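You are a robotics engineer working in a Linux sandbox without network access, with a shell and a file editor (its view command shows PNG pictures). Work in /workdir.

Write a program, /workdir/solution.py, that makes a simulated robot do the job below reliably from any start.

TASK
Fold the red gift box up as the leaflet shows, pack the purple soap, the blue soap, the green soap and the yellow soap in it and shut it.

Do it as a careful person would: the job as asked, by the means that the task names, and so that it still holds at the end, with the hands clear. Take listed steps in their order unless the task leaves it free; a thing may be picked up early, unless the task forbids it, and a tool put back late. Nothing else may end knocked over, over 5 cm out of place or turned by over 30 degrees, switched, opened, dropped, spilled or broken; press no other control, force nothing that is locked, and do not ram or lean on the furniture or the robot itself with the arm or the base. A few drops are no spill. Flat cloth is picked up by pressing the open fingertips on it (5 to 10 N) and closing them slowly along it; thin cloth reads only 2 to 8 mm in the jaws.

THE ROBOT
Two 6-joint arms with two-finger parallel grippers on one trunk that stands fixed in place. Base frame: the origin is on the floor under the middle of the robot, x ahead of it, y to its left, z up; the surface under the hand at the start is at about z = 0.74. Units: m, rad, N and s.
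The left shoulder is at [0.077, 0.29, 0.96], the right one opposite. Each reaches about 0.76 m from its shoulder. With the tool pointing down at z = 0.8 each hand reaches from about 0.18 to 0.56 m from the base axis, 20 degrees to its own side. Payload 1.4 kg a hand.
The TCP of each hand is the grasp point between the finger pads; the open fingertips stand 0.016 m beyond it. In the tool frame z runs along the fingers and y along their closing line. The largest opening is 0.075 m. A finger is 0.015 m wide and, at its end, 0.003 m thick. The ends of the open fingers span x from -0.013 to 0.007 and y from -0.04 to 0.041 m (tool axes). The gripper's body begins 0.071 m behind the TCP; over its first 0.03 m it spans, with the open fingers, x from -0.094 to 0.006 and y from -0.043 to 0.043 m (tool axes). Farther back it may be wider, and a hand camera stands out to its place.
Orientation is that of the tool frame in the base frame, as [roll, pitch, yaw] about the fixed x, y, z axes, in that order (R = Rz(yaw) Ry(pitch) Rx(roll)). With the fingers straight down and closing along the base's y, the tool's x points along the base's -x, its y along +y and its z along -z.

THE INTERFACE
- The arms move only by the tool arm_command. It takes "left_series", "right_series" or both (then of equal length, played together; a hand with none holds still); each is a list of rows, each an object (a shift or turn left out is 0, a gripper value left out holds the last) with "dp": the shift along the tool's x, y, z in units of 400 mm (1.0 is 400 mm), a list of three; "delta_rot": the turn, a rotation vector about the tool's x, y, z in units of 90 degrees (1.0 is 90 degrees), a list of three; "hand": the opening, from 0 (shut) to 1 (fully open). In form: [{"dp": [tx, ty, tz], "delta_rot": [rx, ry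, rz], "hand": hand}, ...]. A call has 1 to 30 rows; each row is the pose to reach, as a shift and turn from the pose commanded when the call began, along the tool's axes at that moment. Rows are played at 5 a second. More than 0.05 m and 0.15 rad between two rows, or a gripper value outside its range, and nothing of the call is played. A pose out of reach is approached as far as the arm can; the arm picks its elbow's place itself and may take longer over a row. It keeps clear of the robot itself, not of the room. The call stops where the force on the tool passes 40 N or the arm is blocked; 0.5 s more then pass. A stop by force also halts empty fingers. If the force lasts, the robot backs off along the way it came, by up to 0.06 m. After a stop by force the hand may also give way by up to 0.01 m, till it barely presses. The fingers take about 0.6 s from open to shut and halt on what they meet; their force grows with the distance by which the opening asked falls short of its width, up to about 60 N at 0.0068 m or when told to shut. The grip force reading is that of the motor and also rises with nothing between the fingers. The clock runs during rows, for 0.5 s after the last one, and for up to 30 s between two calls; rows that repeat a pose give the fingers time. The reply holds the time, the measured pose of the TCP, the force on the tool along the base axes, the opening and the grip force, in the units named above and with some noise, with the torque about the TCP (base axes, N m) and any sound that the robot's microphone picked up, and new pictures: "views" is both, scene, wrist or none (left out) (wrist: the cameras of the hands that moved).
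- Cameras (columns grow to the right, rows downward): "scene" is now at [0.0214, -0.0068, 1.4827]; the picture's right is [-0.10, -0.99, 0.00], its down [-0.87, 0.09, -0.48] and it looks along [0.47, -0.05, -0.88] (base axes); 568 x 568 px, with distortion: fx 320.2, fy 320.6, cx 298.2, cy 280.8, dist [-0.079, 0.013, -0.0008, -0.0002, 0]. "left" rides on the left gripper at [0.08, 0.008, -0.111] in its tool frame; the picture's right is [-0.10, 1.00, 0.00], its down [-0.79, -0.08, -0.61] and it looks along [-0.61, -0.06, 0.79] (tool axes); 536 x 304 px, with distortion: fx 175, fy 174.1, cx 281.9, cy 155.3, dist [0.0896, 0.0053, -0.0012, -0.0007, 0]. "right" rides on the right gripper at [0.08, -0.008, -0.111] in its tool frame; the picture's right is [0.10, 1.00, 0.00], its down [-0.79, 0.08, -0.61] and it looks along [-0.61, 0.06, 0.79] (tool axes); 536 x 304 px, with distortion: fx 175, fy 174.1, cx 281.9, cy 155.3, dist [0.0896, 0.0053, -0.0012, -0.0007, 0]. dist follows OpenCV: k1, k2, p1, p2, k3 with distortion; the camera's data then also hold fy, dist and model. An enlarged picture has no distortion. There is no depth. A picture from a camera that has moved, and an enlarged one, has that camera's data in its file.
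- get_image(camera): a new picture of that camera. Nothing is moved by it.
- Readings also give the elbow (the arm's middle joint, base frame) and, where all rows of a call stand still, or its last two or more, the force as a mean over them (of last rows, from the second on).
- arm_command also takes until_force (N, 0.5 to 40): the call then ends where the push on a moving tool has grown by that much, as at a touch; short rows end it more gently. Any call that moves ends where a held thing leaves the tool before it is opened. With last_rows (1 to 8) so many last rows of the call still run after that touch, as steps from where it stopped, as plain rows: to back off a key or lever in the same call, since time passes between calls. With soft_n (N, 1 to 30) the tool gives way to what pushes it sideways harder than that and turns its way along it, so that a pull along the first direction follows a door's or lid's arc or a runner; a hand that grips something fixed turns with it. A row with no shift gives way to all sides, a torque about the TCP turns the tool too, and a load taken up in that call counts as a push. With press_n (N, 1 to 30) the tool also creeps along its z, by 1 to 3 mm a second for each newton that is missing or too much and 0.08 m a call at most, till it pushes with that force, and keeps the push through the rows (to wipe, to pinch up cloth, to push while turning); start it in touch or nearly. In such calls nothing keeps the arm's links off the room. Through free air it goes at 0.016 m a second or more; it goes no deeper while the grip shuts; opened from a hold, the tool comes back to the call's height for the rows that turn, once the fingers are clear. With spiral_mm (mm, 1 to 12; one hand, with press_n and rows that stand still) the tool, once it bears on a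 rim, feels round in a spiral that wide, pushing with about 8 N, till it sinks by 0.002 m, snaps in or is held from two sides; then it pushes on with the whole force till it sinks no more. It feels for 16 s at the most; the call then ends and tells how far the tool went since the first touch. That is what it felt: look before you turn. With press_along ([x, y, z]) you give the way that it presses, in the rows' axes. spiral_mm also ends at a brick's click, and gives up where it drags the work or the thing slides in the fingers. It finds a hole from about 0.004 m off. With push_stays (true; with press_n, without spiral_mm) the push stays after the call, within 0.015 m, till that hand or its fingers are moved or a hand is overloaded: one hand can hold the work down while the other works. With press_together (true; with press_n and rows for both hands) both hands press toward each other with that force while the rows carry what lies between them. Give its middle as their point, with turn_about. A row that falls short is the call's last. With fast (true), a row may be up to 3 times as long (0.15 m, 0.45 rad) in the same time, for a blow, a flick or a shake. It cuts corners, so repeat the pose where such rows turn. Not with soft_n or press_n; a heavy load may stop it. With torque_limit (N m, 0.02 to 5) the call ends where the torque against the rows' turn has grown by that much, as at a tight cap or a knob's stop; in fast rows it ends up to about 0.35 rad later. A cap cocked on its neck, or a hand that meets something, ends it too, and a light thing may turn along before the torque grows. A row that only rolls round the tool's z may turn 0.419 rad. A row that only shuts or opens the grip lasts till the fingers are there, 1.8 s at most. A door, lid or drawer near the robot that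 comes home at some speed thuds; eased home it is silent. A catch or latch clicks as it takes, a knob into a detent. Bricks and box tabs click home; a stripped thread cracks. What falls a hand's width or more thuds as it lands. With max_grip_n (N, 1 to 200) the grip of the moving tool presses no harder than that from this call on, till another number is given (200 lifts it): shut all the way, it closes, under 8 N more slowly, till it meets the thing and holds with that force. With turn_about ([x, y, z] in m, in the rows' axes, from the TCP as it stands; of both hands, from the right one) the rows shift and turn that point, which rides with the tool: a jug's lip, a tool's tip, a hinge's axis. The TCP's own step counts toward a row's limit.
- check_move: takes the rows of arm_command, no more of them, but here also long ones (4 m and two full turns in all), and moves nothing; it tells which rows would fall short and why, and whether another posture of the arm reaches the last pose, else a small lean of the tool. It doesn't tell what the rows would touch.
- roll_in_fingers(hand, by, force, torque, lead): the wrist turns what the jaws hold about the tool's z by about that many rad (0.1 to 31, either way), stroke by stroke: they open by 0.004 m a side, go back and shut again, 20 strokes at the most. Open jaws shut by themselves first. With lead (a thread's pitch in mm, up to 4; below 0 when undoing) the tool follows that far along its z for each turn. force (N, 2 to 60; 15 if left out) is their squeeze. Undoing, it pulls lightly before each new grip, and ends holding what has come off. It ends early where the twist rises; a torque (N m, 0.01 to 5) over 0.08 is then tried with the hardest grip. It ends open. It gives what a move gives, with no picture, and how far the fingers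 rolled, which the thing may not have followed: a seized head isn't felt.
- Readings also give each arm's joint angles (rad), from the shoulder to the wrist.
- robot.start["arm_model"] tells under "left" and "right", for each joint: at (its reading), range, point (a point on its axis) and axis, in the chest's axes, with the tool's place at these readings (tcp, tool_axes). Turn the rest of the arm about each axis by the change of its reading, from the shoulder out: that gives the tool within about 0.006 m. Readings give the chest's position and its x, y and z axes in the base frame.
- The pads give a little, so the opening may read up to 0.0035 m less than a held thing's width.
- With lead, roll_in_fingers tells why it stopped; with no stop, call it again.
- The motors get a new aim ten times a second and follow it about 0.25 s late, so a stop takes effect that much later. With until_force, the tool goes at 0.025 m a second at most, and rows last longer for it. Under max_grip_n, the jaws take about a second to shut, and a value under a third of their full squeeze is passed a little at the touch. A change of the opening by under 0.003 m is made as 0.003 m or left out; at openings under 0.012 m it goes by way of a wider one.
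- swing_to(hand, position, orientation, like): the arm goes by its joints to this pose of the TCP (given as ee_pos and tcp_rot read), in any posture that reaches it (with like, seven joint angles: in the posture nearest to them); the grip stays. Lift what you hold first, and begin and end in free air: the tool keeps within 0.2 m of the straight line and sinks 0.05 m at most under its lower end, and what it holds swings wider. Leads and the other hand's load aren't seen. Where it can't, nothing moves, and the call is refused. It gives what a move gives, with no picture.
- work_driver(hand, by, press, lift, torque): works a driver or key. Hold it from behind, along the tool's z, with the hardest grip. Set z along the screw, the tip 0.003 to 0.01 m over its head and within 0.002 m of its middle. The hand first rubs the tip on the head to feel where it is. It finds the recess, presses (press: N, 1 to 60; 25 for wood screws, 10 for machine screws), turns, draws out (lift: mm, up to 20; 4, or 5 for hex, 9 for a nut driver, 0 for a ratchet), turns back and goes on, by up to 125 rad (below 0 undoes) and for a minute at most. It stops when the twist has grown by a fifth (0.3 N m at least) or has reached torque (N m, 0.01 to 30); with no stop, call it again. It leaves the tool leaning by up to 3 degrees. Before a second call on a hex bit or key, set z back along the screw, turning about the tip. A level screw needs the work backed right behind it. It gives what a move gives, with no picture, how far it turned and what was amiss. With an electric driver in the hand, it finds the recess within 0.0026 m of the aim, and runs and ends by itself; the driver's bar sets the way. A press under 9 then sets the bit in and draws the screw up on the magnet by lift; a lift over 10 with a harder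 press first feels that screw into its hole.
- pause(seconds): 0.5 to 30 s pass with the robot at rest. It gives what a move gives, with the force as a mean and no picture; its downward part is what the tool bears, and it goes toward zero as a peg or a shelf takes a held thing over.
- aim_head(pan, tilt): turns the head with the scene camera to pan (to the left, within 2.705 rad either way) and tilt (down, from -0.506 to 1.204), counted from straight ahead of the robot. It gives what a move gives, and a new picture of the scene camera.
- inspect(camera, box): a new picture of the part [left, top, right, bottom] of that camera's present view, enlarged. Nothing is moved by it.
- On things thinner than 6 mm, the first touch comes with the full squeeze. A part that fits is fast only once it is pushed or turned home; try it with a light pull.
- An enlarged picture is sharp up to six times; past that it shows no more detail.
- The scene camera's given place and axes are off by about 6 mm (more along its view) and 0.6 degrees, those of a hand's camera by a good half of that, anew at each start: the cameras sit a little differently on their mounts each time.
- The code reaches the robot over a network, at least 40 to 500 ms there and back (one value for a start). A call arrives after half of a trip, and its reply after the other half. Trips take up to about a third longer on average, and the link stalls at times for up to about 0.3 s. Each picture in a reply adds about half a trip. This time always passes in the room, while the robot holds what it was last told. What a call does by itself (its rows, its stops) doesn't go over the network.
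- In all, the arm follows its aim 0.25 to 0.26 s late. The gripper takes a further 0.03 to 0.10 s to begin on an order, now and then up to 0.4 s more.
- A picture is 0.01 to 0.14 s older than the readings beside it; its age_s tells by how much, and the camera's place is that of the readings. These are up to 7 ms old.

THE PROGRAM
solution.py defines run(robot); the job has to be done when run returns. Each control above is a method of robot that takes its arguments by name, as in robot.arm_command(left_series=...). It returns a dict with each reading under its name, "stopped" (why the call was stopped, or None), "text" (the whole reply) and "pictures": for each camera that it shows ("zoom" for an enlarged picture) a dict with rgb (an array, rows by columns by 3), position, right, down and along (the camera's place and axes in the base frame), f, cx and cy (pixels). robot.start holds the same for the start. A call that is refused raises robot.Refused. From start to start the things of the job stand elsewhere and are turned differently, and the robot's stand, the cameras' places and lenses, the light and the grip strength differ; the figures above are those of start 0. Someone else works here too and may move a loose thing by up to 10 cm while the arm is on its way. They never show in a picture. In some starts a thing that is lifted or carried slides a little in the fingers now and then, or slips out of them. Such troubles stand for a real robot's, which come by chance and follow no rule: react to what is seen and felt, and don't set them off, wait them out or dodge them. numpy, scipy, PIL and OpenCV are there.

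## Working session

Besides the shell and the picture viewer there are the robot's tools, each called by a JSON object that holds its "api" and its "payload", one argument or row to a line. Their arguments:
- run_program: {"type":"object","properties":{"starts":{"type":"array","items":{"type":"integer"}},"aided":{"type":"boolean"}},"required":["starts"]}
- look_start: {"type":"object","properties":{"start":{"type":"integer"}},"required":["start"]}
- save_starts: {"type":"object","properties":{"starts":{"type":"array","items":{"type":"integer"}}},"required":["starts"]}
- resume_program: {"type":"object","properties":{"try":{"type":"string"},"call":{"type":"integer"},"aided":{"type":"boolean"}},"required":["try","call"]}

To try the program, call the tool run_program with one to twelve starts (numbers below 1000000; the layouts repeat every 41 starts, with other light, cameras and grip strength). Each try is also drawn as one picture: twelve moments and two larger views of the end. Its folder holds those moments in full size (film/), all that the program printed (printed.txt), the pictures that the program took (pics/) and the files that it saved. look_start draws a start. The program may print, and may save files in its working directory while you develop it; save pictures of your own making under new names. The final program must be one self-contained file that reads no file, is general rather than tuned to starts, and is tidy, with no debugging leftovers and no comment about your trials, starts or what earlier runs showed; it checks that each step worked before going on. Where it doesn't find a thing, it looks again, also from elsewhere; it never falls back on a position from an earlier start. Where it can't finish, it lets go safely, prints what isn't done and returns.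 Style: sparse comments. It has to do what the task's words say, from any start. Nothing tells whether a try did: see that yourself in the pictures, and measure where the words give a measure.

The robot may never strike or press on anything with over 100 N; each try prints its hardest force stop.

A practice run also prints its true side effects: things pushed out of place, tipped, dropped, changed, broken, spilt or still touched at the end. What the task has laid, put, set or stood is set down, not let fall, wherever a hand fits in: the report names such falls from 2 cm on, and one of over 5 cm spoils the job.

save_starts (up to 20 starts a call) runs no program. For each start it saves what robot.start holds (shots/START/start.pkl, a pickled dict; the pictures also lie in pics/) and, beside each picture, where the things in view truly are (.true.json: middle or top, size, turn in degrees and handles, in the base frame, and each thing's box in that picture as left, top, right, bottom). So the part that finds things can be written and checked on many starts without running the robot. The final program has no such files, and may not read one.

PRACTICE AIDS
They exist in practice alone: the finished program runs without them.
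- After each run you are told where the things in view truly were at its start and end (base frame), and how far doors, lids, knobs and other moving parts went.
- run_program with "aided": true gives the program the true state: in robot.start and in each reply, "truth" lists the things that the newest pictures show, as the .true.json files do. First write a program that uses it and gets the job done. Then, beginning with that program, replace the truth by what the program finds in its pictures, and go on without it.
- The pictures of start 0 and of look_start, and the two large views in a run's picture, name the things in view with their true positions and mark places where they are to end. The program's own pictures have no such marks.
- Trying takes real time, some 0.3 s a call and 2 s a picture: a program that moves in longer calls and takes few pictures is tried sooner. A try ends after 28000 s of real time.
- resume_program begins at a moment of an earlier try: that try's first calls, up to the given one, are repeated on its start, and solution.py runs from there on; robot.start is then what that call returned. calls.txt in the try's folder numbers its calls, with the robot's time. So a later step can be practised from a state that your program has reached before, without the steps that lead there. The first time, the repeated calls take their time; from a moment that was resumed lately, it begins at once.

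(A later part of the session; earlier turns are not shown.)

```bash
cd /workdir; cat src/a_math.py src/b_arm.py src/c_box.py
```

```text
import cv2
import numpy as np
from scipy.ndimage import map_coordinates
from scipy.optimize import least_squares
from scipy.spatial.transform import Rotation

MM, DEG = 0.001, np.pi / 180
EX, EY, UP = np.eye(3)
TABLE = 0.74


class Failed(Exception):
    pass


def unit(v):
    v = np.asarray(v, float)
    return v / np.linalg.norm(v, axis=-1, keepdims=True)


def dot(a, b):
    return (a * b).sum(-1)


def turn(w):
    return Rotation.from_rotvec(w).as_matrix()


def rotvec(R):
    return Rotation.from_matrix(R[..., :3, :3]).as_rotvec()


def pose(p=(0, 0, 0), R=np.eye(3)):
    p, R = np.asarray(p, float), np.asarray(R, float)
    T = np.zeros(np.broadcast_shapes(p.shape[:-1], R.shape[:-2]) + (4, 4))
    T[..., :3, :3], T[..., :3, 3], T[..., 3, 3] = R, p, 1
    return T


def inv(T):
    R = np.swapaxes(T[..., :3, :3], -1, -2)
    return pose(-(R @ T[..., :3, 3:])[..., 0], R)


def apply(T, P):
    return np.asarray(P, float) @ T[:3, :3].T + T[:3, 3]


def shifted(T, d):
    return pose(T[..., :3, 3] + d, T[..., :3, :3])


def backed(T, d):
    return shifted(T, -d * T[..., :3, 2])


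def frame(z, x):
    z = unit(z)
    x = unit(x - z * dot(np.asarray(x, float), z)[..., None])
    return np.stack([x, np.cross(z, x), z + 0 * x], -1)


def gap(A, B):
    """Shift and turn (world axes) that lead from A to B."""
    return np.r_[B[:3, 3] - A[:3, 3], rotvec(B[:3, :3] @ A[:3, :3].T)]


def nudged(T, d):
    return pose(T[:3, 3] + d[:3], turn(d[3:]) @ T[:3, :3])


def between(A, B, step=0.04, swing=0.13):
    d = gap(A, B)
    n = max(1, int(np.ceil(max(np.linalg.norm(d[:3]) / step, np.linalg.norm(d[3:]) / swing))))
    return [nudged(A, d * i / n) for i in range(1, n + 1)]


def wrap(a, period=2 * np.pi):
    return (a + period / 2) % period - period / 2


# A hand's pose is that of the point between its fingertips.
SIDE = {"left": 1.0, "right": -1.0}
OTHER = {"left": "right", "right": "left"}
TIP = pose([-0.003, 0, 0.016])
WRIST = np.array([-0.0408, 0, -0.1824])
LOW = np.array([-2.583, -1.536, 0.035, -1.536, 0.035, -2.059])
HIGH = np.array([3.019, 2.059, 3.054, 1.536, 3.107, 2.059])
UPPER, FORE, NECK, KINK, JAWS = 0.264, 0.2522, 0.074, 0.2402, 0.075

# Spheres (x, y, z, radius) that fill a finger and the rest of the hand.
FINGER = MM * np.array([
    [5, 1.5, -2, 2], [-5, 1.5, -2, 2], [5, 3, -15, 3], [-6, 3, -15, 3], [-18, 3, -15, 3], [3, 6, -30, 6],
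    [-14, 5, -30, 5], [-31, 5, -30, 5], [0, 11, -48, 9], [-25, 10, -48, 9], [-48, 8, -48, 8],
    [-2, 16, -66, 11], [-30, 16, -66, 11], [-58, 14, -66, 11], [-80, 12, -75, 11]])
PALM = MM * np.array([[x, y, -100, 18] for x in (-6, -41, -76) for y in (-28, 0, 28)]
                     + [[-41, 0, -135, 36], [83, 0, -127, 17], [55, 0, -135, 8], [28, 0, -140, 8]])
LINK_RADII = MM * np.array([40, 36, 30, 36, 46, 38, 38, 40, 42, 48, 44, 44, 44, 60])
N_FINGERS = 2 * len(FINGER)
N_HAND = N_FINGERS + len(PALM)
RADII = np.r_[FINGER[:, 3], FINGER[:, 3], PALM[:, 3], LINK_RADII]


def links(hand, q):
    """The hand's pose and the places of shoulder, elbow, fourth joint and wrist."""
    s = SIDE[hand]
    q = np.asarray(q, float)
    a, b, c, d, e, f = (q[..., i, None] for i in range(6))
    out = np.cos(a) * EX - s * np.sin(a) * EY
    across = np.cross(UP, out)

    def bent(angle):
        return out * np.sin(angle) + UP * np.cos(angle)

    shoulder = [0.06, 0.3 * s, 0.96] + 0.02 * out
    elbow = shoulder + UPPER * bent(b)
    fourth = elbow + FORE * bent(b + c - KINK)
    u = bent(b + c + d)
    wrist = fourth + NECK * u
    z = u * np.sin(e) - s * across * np.cos(e)
    x = np.cross(across, u)
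    x = x * np.cos(f) - s * np.cross(z, x) * np.sin(f)
    R = np.stack([x, np.cross(z, x), z], -1)
    return pose(wrist - R @ WRIST, R), shoulder, elbow, fourth, wrist


def joints(hand, T):
    """Joint angles for a pose, and how far (rad) they stay from their limits."""
    s = SIDE[hand]
    R = T[..., :3, :3]
    d = T[..., :3, 3] + R @ WRIST - [0.06, 0.3 * s, 0.96]
    out = unit(d * [1, 1, 0])
    across, x, z = np.cross(UP, out), R[..., 0], R[..., 2]
    pitch = np.arctan2(dot(z, out), z[..., 2]) % (2 * np.pi)
    u = out * np.sin(pitch)[..., None] + UP * np.cos(pitch)[..., None]
    x0 = np.cross(across, u)
    e = d - NECK * u - 0.02 * out
    reach = np.linalg.norm(e, axis=-1)
    bend = np.arccos(np.clip((reach ** 2 - UPPER ** 2 - FORE ** 2) / (2 * UPPER * FORE), -1, 1))
    second = np.arctan2(dot(e, out), e[..., 2]) - np.arctan2(FORE * np.sin(bend), UPPER + FORE * np.cos(bend))
    q = np.stack([-s * np.arctan2(out[..., 1], out[..., 0]), second, bend + KINK, pitch - second - bend - KINK,
                  np.pi / 2 + s * np.arcsin(np.clip(dot(z, across), -1, 1)),
                  -s * np.arctan2(dot(np.cross(x0, x), z), dot(x0, x))], -1)
    room = np.minimum(q - LOW, HIGH - q - [0, 0, 0, 0, 0.2, 0]).min(-1)
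    return q, np.minimum(np.minimum(room, q[..., 4] - 0.25), (UPPER + FORE - reach) * 8)


def spheres(hand, q, opening):
    T, shoulder, elbow, fourth, wrist = links(hand, q)
    finger = FINGER[:, :3] + [0, opening / 2, 0]
    P = np.r_[finger, finger * [1, -1, 1], PALM[:, :3]] @ np.swapaxes(T[..., :3, :3], -1, -2) + T[..., None, :3, 3]
    motor = unit(np.cross(wrist - fourth, np.cross(UP, shoulder - [0.06, 0.3 * SIDE[hand], 0])))
    arm = [wrist + 0.078 * motor, wrist + 0.04 * motor, wrist, (wrist + fourth) / 2]
    arm += [fourth + (elbow - fourth) * t for t in (0, 0.2, 0.4, 0.6, 0.8)]
    arm += [elbow + (shoulder - elbow) * t for t in (0, 0.25, 0.5, 0.75, 1)]
    return np.concatenate([P, np.stack(arm, -2)], -2)


class Arm:
    """Where an arm truly is for its readings; learnt from what its camera sees."""
    SPREAD = np.r_[0.02, 0.02, 0.02, 0.05, 0.04, 0.04, [0.003] * 3, [0.007] * 3, 0.008, 0.008, 0.003]

    def __init__(self, hand, start):
        self.hand = hand
        self.errors = np.zeros(len(self.SPREAD))
        self.mount = inv(self.read(start)) @ camera_pose(start["pictures"][hand])
        self.views = []

    def read(self, reply):
        R = Rotation.from_euler("xyz", reply[self.hand + "_tcp_rot"]).as_matrix()
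        return pose(reply[self.hand + "_ee_pos"], R) @ TIP

    def slack(self, q, errors):
        pitch = q[..., 1:4].sum(-1, keepdims=True)
        return errors[:6] + np.sin(pitch) * [0, 0, 0.003, 0.012, 0, 0]

    def true(self, T, errors=None):
        errors = self.errors if errors is None else errors
        q = joints(self.hand, T)[0]
        off = T[..., :3, 3] - links(self.hand, q)[0][..., :3, 3]
        return shifted(links(self.hand, q + self.slack(q, errors))[0], errors[12:15] + off)

    def solve(self, T):
        q, room = joints(self.hand, shifted(T, -self.errors[12:15]))
        asked = q - self.slack(q, self.errors)
        return q, np.minimum(room, np.minimum(asked - LOW, HIGH - asked).min(-1))

    def order(self, T):
        q = self.solve(T)[0]
        return links(self.hand, q - self.slack(q, self.errors))[0]

    def at(self, q):
        return shifted(links(self.hand, q)[0], self.errors[12:15])

    def camera(self, T, errors=None):
        errors = self.errors if errors is None else errors
        return self.true(T, errors) @ nudged(self.mount, errors[6:12])

    def learn(self, reading, seen):
        self.views.append((reading, seen))
        readings, seen = (np.array(v) for v in zip(*self.views))
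        tip = inv(self.mount)

        def misfit(errors):
            A, B = self.camera(readings, errors) @ tip, seen @ tip
            turned = rotvec(A[:, :3, :3] @ np.swapaxes(B[:, :3, :3], 1, 2))
            return np.r_[(A - B)[:, :3, 3].ravel() / 0.0013, turned.ravel() / 0.005, errors / self.SPREAD]

        self.errors = least_squares(misfit, self.errors, loss="soft_l1", f_scale=2, x_scale=self.SPREAD).x


# The blank in mm: x to its right side, y to the lid. Each panel has a parent, the middle of its crease,
# the way from there to its free edge, and an outline.
def mirrored(half):
    return half + [(-x, y) for x, y in half[::-1]]


PANELS = {
    "base": (None, (0, 0), (1, 0), mirrored([(91.5, -86.5), (91.5, 86.5)])),
    "front": ("base", (0, -86.5), (0, -1), mirrored([(91.5, -86.5), (91.5, -134.6)])),
    "rim": ("front", (0, -134.6), (0, -1), mirrored([(88.5, -134.6), (88.5, -141.4)])),
    "inner": ("rim", (0, -141.4), (0, -1),
              mirrored([(88.5, -141.4), (85.5, -186), (68, -186), (66, -189), (34, -189), (32, -186)])),
    "back": ("base", (0, 86.5), (0, 1), mirrored([(91.5, 86.5), (91.5, 134.5)])),
    "lid": ("back", (0, 134.5), (0, 1), mirrored([(87, 134.5), (87, 297.7)])),
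    "flap": ("lid", (0, 297.7), (0, 1), mirrored([(82, 297.7), (71, 336.5)]))}
for _mark, _s in (("+", 1), ("-", -1)):
    for _name, _parent, _crease, _way, _outline in (
            ("side", "base", (91.5, 0), (1, 0), [(91.5, -83.2), (139.7, -83.2), (139.7, 83.2), (91.5, 83.2)]),
            ("front ear", "side" + _mark, (116, -83.2), (0, -1),
             [(94.5, -83.2), (94.5, -141.7), (129, -141.7), (138, -123), (138, -83.2)]),
            ("back ear", "side" + _mark, (116, 83.2), (0, 1),
             [(94.5, 83.2), (94.5, 137.3), (128, 137.3), (138, 119), (138, 83.2)]),
            ("wing", "lid", (87, 216), (1, 0),
             [(87, 141), (96, 146), (106, 153), (116, 166), (127, 184), (127, 276), (87, 290)])):
        PANELS[_name + _mark] = (_parent, (_s * _crease[0], _crease[1]), (_s * _way[0], _way[1]),
                                 [(_s * x, y) for x, y in _outline])
HALF_CARD = 1.5 * MM
FLAT, OUTLINE, EXTENT = {}, {}, {}
for _name, (_parent, _crease, _way, _outline) in PANELS.items():
    FLAT[_name] = pose(MM * np.r_[_crease, 0], frame(UP, np.r_[_way, 0.0]))
    _P = apply(inv(FLAT[_name]), MM * np.c_[_outline, np.zeros(len(_outline))])
    OUTLINE[_name] = _P if np.cross(_P, np.roll(_P, -1, 0))[:, 2].sum() > 0 else _P[::-1]
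    EXTENT[_name] = pose((_P.max(0) + _P.min(0)) / 2), (_P.max(0) - _P.min(0)) / 2 + HALF_CARD * UP
CREASES = [name for name in PANELS if name != "base"]
JOINT = {name: inv(FLAT[PANELS[name][0]]) @ FLAT[name] for name in CREASES}


def hinge(degrees):
    c, s = np.cos(degrees * DEG), np.sin(degrees * DEG)
    return np.array([[c, 0, -s, 0], [0, 1, 0, 0], [s, 0, c, 0], [0, 0, 0, 1]])


def lying(x, y, yaw):
    return pose([x, y, TABLE + HALF_CARD], turn([0, 0, yaw]))


class Box:
    """The base's pose and each crease's angle in degrees."""

    def __init__(self, T, angles=None):
        self.T = T
        self.angles = dict(angles or dict.fromkeys(CREASES, 0.0))

    def but(self, angles=(), T=None):
        return Box(self.T if T is None else T, {**self.angles, **dict(angles)})

    def frames(self):
        F = {"base": self.T}
        for name in CREASES:
            F[name] = F[PANELS[name][0]] @ JOINT[name] @ hinge(self.angles[name])
        return F

    def point(self, x, y, z):
        return apply(self.T, MM * np.array([x, y, z - 1.5]))

    def way(self, x, y, z):
        return self.T[:3, :3] @ unit([x, y, z])

    def blocks(self, without=()):
        return [(F @ EXTENT[name][0], EXTENT[name][1]) for name, F in self.frames().items() if name not in without]

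    def corners(self):
        return np.concatenate([apply(F, OUTLINE[name]) for name, F in self.frames().items()])

    @property
    def yaw(self):
        return np.arctan2(self.T[1, 0], self.T[0, 0])
```

```bash
cd /workdir; cat src/d_room.py src/e_camera.py src/g_rig.py
```

```text
SOAP = MM * np.array([68, 44, 21])
ROBOT_BLOCKS = [(pose([0.054, 0, 0.815]), np.array([0.114, 0.41, 0.042])),
                (pose([0, 0, 0.8]), np.array([0.045, 0.045, 0.75]))]
ROBOT_BLOCKS += [(pose([0.06, y, 0.9]), np.array([0.05, 0.05, 0.06])) for y in (-0.3, 0.3)]


def distances(P, blocks):
    """Signed distance of each point to the nearest block."""
    near = np.full(P.shape[:-1], 1.0)
    for T, half in blocks:
        d = np.abs((P - T[:3, 3]) @ T[:3, :3]) - half
        near = np.minimum(near, np.linalg.norm(np.maximum(d, 0), axis=-1) + np.minimum(d.max(-1), 0))
    return near


def apart(P, radii, Q, others):
    d = dot(P, P)[..., None] + dot(Q, Q)[..., None, :] - 2 * P @ np.swapaxes(Q, -1, -2)
    return (np.sqrt(np.maximum(d, 0)) - radii[:, None] - others).min((-1, -2))


class Room:
    """What the arms have to keep clear of. The edge's x axis points onto the table."""

    def __init__(self):
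        self.edge = None
        self.leaflet = []
        self.soaps = {}

    def depth(self, P):
        return apply(inv(self.edge), P)[..., 0]

    def table(self):
        if self.edge is None:
            return pose([0, 0, TABLE - 0.1]), np.array([2, 2, 0.1])
        return self.edge @ pose([1, 0, -0.05]), np.array([1, 2, 0.05])

    def clearance(self, hand, q, opening, box=None, other=None, without=(), touching=False):
        """Room to spare in each posture. With touching, the fingertips may meet box, soaps and table."""
        P = spheres(hand, q, opening)
        things = [self.table()] + (box.blocks(without) if box else [])
        things += [(T, SOAP / 2) for name, T in self.soaps.items() if name not in without]
        spare = distances(P, things) - RADII
        spare[..., N_FINGERS:] -= 0.006
        if touching:
            ends = np.flatnonzero(np.tile(FINGER[:, 2] > -0.02, 2))
            spare[..., ends] = 1
        spare = np.minimum(spare, distances(P, self.leaflet) - RADII - 0.015).min(-1)
        spare = np.minimum(spare, (distances(P[..., :-4, :], ROBOT_BLOCKS) - RADII[:-4] - 0.006).min(-1))
        spare = np.minimum(spare, apart(P[..., :N_HAND, :], RADII[:N_HAND], P[..., -7:, :], RADII[-7:]) - 0.005)
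        if other is not None:
            spare = np.minimum(spare, apart(P, RADII, other, RADII) - 0.008)
        return spare


def find_way(start, goal, spare, margin, rng):
    """A list of postures from start to goal between which nothing is in the way, or None."""
    margin = min(margin, spare(np.array([start, goal])).min() - 0.001)

    def free(a, b):
        steps = int(np.abs((b - a) * [1, 1, 0.7, 0.6, 0.5, 0.3]).max() / 0.02) + 2
        return (spare(np.linspace(a, b, steps)) > margin).all()

    low = np.maximum(np.minimum(start, goal) - 0.7, LOW + 0.1)
    high = np.minimum(np.maximum(start, goal) + 0.7, HIGH - 0.1)
    low[2], low[4], high[4] = max(low[2], 0.6), max(low[4], 0.35), min(high[4], 2.8)
    if free(start, goal):
        return [start, goal]
    trees = [[[start]], [[goal]]]
    for attempt in range(500):
        mine, theirs = trees[attempt % 2], trees[1 - attempt % 2]
        aim = rng.uniform(low, high)
        way = min(mine, key=lambda w: np.linalg.norm(w[-1] - aim))
        aim = way[-1] + (aim - way[-1]) * min(1, rng.uniform(0.2, 0.8) / np.linalg.norm(aim - way[-1]))
        if not free(way[-1], aim):
            continue
        mine.append(way + [aim])
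        back = min(theirs, key=lambda w: np.linalg.norm(w[-1] - aim))
        if free(aim, back[-1]):
            way = (way + [aim] + back[::-1])[::-1 if attempt % 2 else 1]
            short = way[:1]
            while len(way) > 1:
                way = way[next(i for i in range(len(way) - 1, 0, -1) if i == 1 or free(way[0], way[i])):]
                short.append(way[0])
            return short
    return None


def camera_pose(picture):
    R = Rotation.from_matrix(np.c_[picture["right"], picture["down"], picture["along"]]).as_matrix()
    return pose(picture["position"], R)


class View:
    """A picture with the pose that its camera is believed to have."""

    def __init__(self, picture, T, white=None):
        self.T = T
        self.f = np.array([picture["f"], picture.get("fy", picture["f"])])
        self.centre = np.array([picture["cx"], picture["cy"]])
        self.dist = np.zeros(5) if picture.get("dist") is None else np.array(picture["dist"], float)
        self.rgb = cv2.GaussianBlur(picture["rgb"].astype(np.float32), (0, 0), 0.7) + 4
        self.size = np.array(self.rgb.shape[1::-1])
        self.white = self.neutral() if white is None else white
        self.rgb /= self.white

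    def neutral(self):
        """The colour of the walls and the floor, which are grey."""
        pixels = self.rgb[::4, ::4].reshape(-1, 3)
        pixels = pixels[(pixels.sum(1) > np.percentile(pixels.sum(1), 50)) & (pixels.max(1) < 254)]
        tint = np.log(pixels / pixels[:, 1:2])
        middle = np.median(tint, 0)
        return np.exp(np.median(tint[np.abs(tint - middle).max(1) < 0.08], 0)).astype(np.float32)

    def project(self, P, T=None):
        T = self.T if T is None else T
        local = (np.asarray(P, float) - T[:3, 3]) @ T[:3, :3]
        x, y = np.moveaxis(local[..., :2] / np.maximum(local[..., 2:], 1e-3), -1, 0)
        k1, k2, p1, p2, k3 = self.dist
        r2 = np.minimum(x * x + y * y, 4)
        s = 1 + r2 * (k1 + r2 * (k2 + r2 * k3))
        return np.stack([x * s + 2 * p1 * x * y + p2 * (r2 + 2 * x * x),
                         y * s + p1 * (r2 + 2 * y * y) + 2 * p2 * x * y], -1) * self.f + self.centre

    def on_plane(self, pixels, z):
        xy = (np.asarray(pixels, float).reshape(-1, 1, 2) - self.centre) / self.f
        xy = cv2.undistortPoints(xy, np.eye(3), self.dist)[:, 0]
        rays = np.c_[xy, np.ones(len(xy))] @ self.T[:3, :3].T
        return self.T[:3, 3] + rays * ((z - self.T[2, 3]) / np.minimum(rays[:, 2:], -1e-3))

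    def inside(self, pixels, border=2):
        return ((pixels > border) & (pixels < self.size - 1 - border)).all(-1)

    def sample(self, pixels):
        where = [pixels[..., 1], pixels[..., 0]]
        return np.stack([map_coordinates(self.rgb[..., i], where, order=1, mode="nearest") for i in range(3)], -1)


STIFFNESS = np.array([280, 320, 260, 13.5, 13, 10.0])


def jacobian(hand, q):
    T = links(hand, q + np.r_[np.zeros((1, 6)), 1e-5 * np.eye(6)])[0]
    return np.array([gap(T[0], t) for t in T[1:]]).T / 1e-5


class Rig:
    """Moves the hands to true poses and keeps them clear of the room."""

    def __init__(self, robot):
        self.robot, self.reply = robot, robot.start
        self.arm = {hand: Arm(hand, robot.start) for hand in SIDE}
        self.asked = {hand: self.arm[hand].read(robot.start) for hand in SIDE}
        self.opening = {hand: robot.start[hand + "_opening"] for hand in SIDE}
        self.room, self.box = Room(), None
        self.rng = np.random.default_rng(0)

    def call(self, name, **arguments):
        reply = getattr(self.robot, name)(**arguments)
        if "left_ee_pos" in reply:
            self.reply = reply
        return reply

    def where(self, hand):
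        return self.arm[hand].true(self.arm[hand].read(self.reply))

    def aim(self, hand):
        return self.arm[hand].true(self.asked[hand])

    def posture(self, hand):
        return self.arm[hand].solve(self.where(hand))[0]

    def width(self, hand):
        return self.reply[hand + "_opening"]

    def body(self, hand):
        return spheres(hand, self.posture(hand), self.width(hand))

    def balls(self):
        return np.concatenate([np.c_[self.body(hand), RADII] for hand in SIDE])

    def loaded(self, hand, T, force, torque=(0, 0, 0)):
        """The pose to ask for so that the soft arm, standing at T, exerts this force and torque."""
        q = self.arm[hand].solve(T)[0]
        J = jacobian(hand, q)
        return nudged(T, J @ (J.T @ np.r_[force, torque] / STIFFNESS))

    def rows(self, hand, steps):
        start, out = self.asked[hand] @ inv(TIP), []
        for T, opening in steps:
            step = inv(start) @ T @ inv(TIP)
            out.append({"dp": (step[:3, 3] / 0.4).tolist(), "delta_rot": (rotvec(step) / (np.pi / 2)).tolist(),
                        "hand": float(np.clip(opening / JAWS, 0, 1))})
        return out

    def play(self, paths, **options):
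        """Plays lists of poses, or of (pose, opening), for one hand or both. Tells whether all went through."""
        steps = {hand: [(self.asked[hand], self.opening[hand])] for hand in paths}
        for row in zip(*paths.values()):
            goals = {hand: item if isinstance(item, tuple) else (item, steps[hand][-1][1])
                     for hand, item in zip(paths, row)}
            ways = {hand: gap(steps[hand][-1][0], self.arm[hand].order(T)) for hand, (T, _) in goals.items()}
            n = int(max(max(np.linalg.norm(d[:3]) / 0.046, np.linalg.norm(d[3:]) / 0.145) for d in ways.values())) + 1
            for hand, d in ways.items():
                steps[hand] += [(nudged(steps[hand][-1][0], d * (i + 1) / n), goals[hand][1]) for i in range(n)]
        for first in range(1, max(map(len, steps.values())), 30):
            part = {hand: steps[hand][first:first + 30] for hand in paths}
            reply = self.call("arm_command", **{h + "_series": self.rows(h, part[h]) for h in paths}, **options)
            cut = reply["stopped"] or "out of reach" in reply["text"] or "now the measured" in reply["text"]
            for hand in paths:
                self.asked[hand], self.opening[hand] = part[hand][-1]
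                if cut:
                    self.asked[hand] = self.arm[hand].read(reply)
            if cut:
                return False
        return True

    def move(self, hand, T, opening=None, step=0.04, rest=0, **options):
        opening = self.opening[hand] if opening is None else opening
        path = between(self.aim(hand), T, step, min(step * 5, 0.14)) + [T] * rest
        return self.play({hand: [(T, opening) for T in path]}, **options)

    def merit(self, hand, poses, opening, box=None, other="there", without=(), touching=False):
        """Millimetres of room to spare for each pose; near a joint's limit it counts as less."""
        q, room = self.arm[hand].solve(poses)
        merit = room * 80
        able = merit > 0
        other = self.body(OTHER[hand]) if isinstance(other, str) else other
        spare = self.room.clearance(hand, q[able], opening, box or self.box, other, without, touching)
        merit[able] = np.minimum(merit[able], spare / MM)
        return merit

    def travel(self, hand, T, opening=None, **options):
        opening = self.opening[hand] if opening is None else opening
        arm, other = self.arm[hand], self.body(OTHER[hand])
        widest = max(opening, self.width(hand))
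        start, goal = arm.solve(self.aim(hand))[0], arm.solve(T)[0]
        for margin in (0.02, 0.008, 0.0):
            way = find_way(start, goal, lambda q: self.room.clearance(hand, q, widest, self.box, other), margin, self.rng)
            if way:
                break
        else:
            raise Failed(f"there is no clear way for the {hand} hand")
        path = []
        for a, b in zip(way, way[1:]):
            poses = arm.at(np.linspace(a, b, 80))
            last = poses[0]
            for this, following in zip(poses, poses[1:]):
                d = gap(last, following)
                if np.linalg.norm(d[:3]) > 0.045 or np.linalg.norm(d[3:]) > 0.14:
                    path.append(this)
                    last = this
            path.append(poses[-1])
        return self.play({hand: [(T, opening) for T in path]}, **options)

    def look(self, camera):
        picture = self.call("get_image", camera=camera)["pictures"][camera]
        return picture
```

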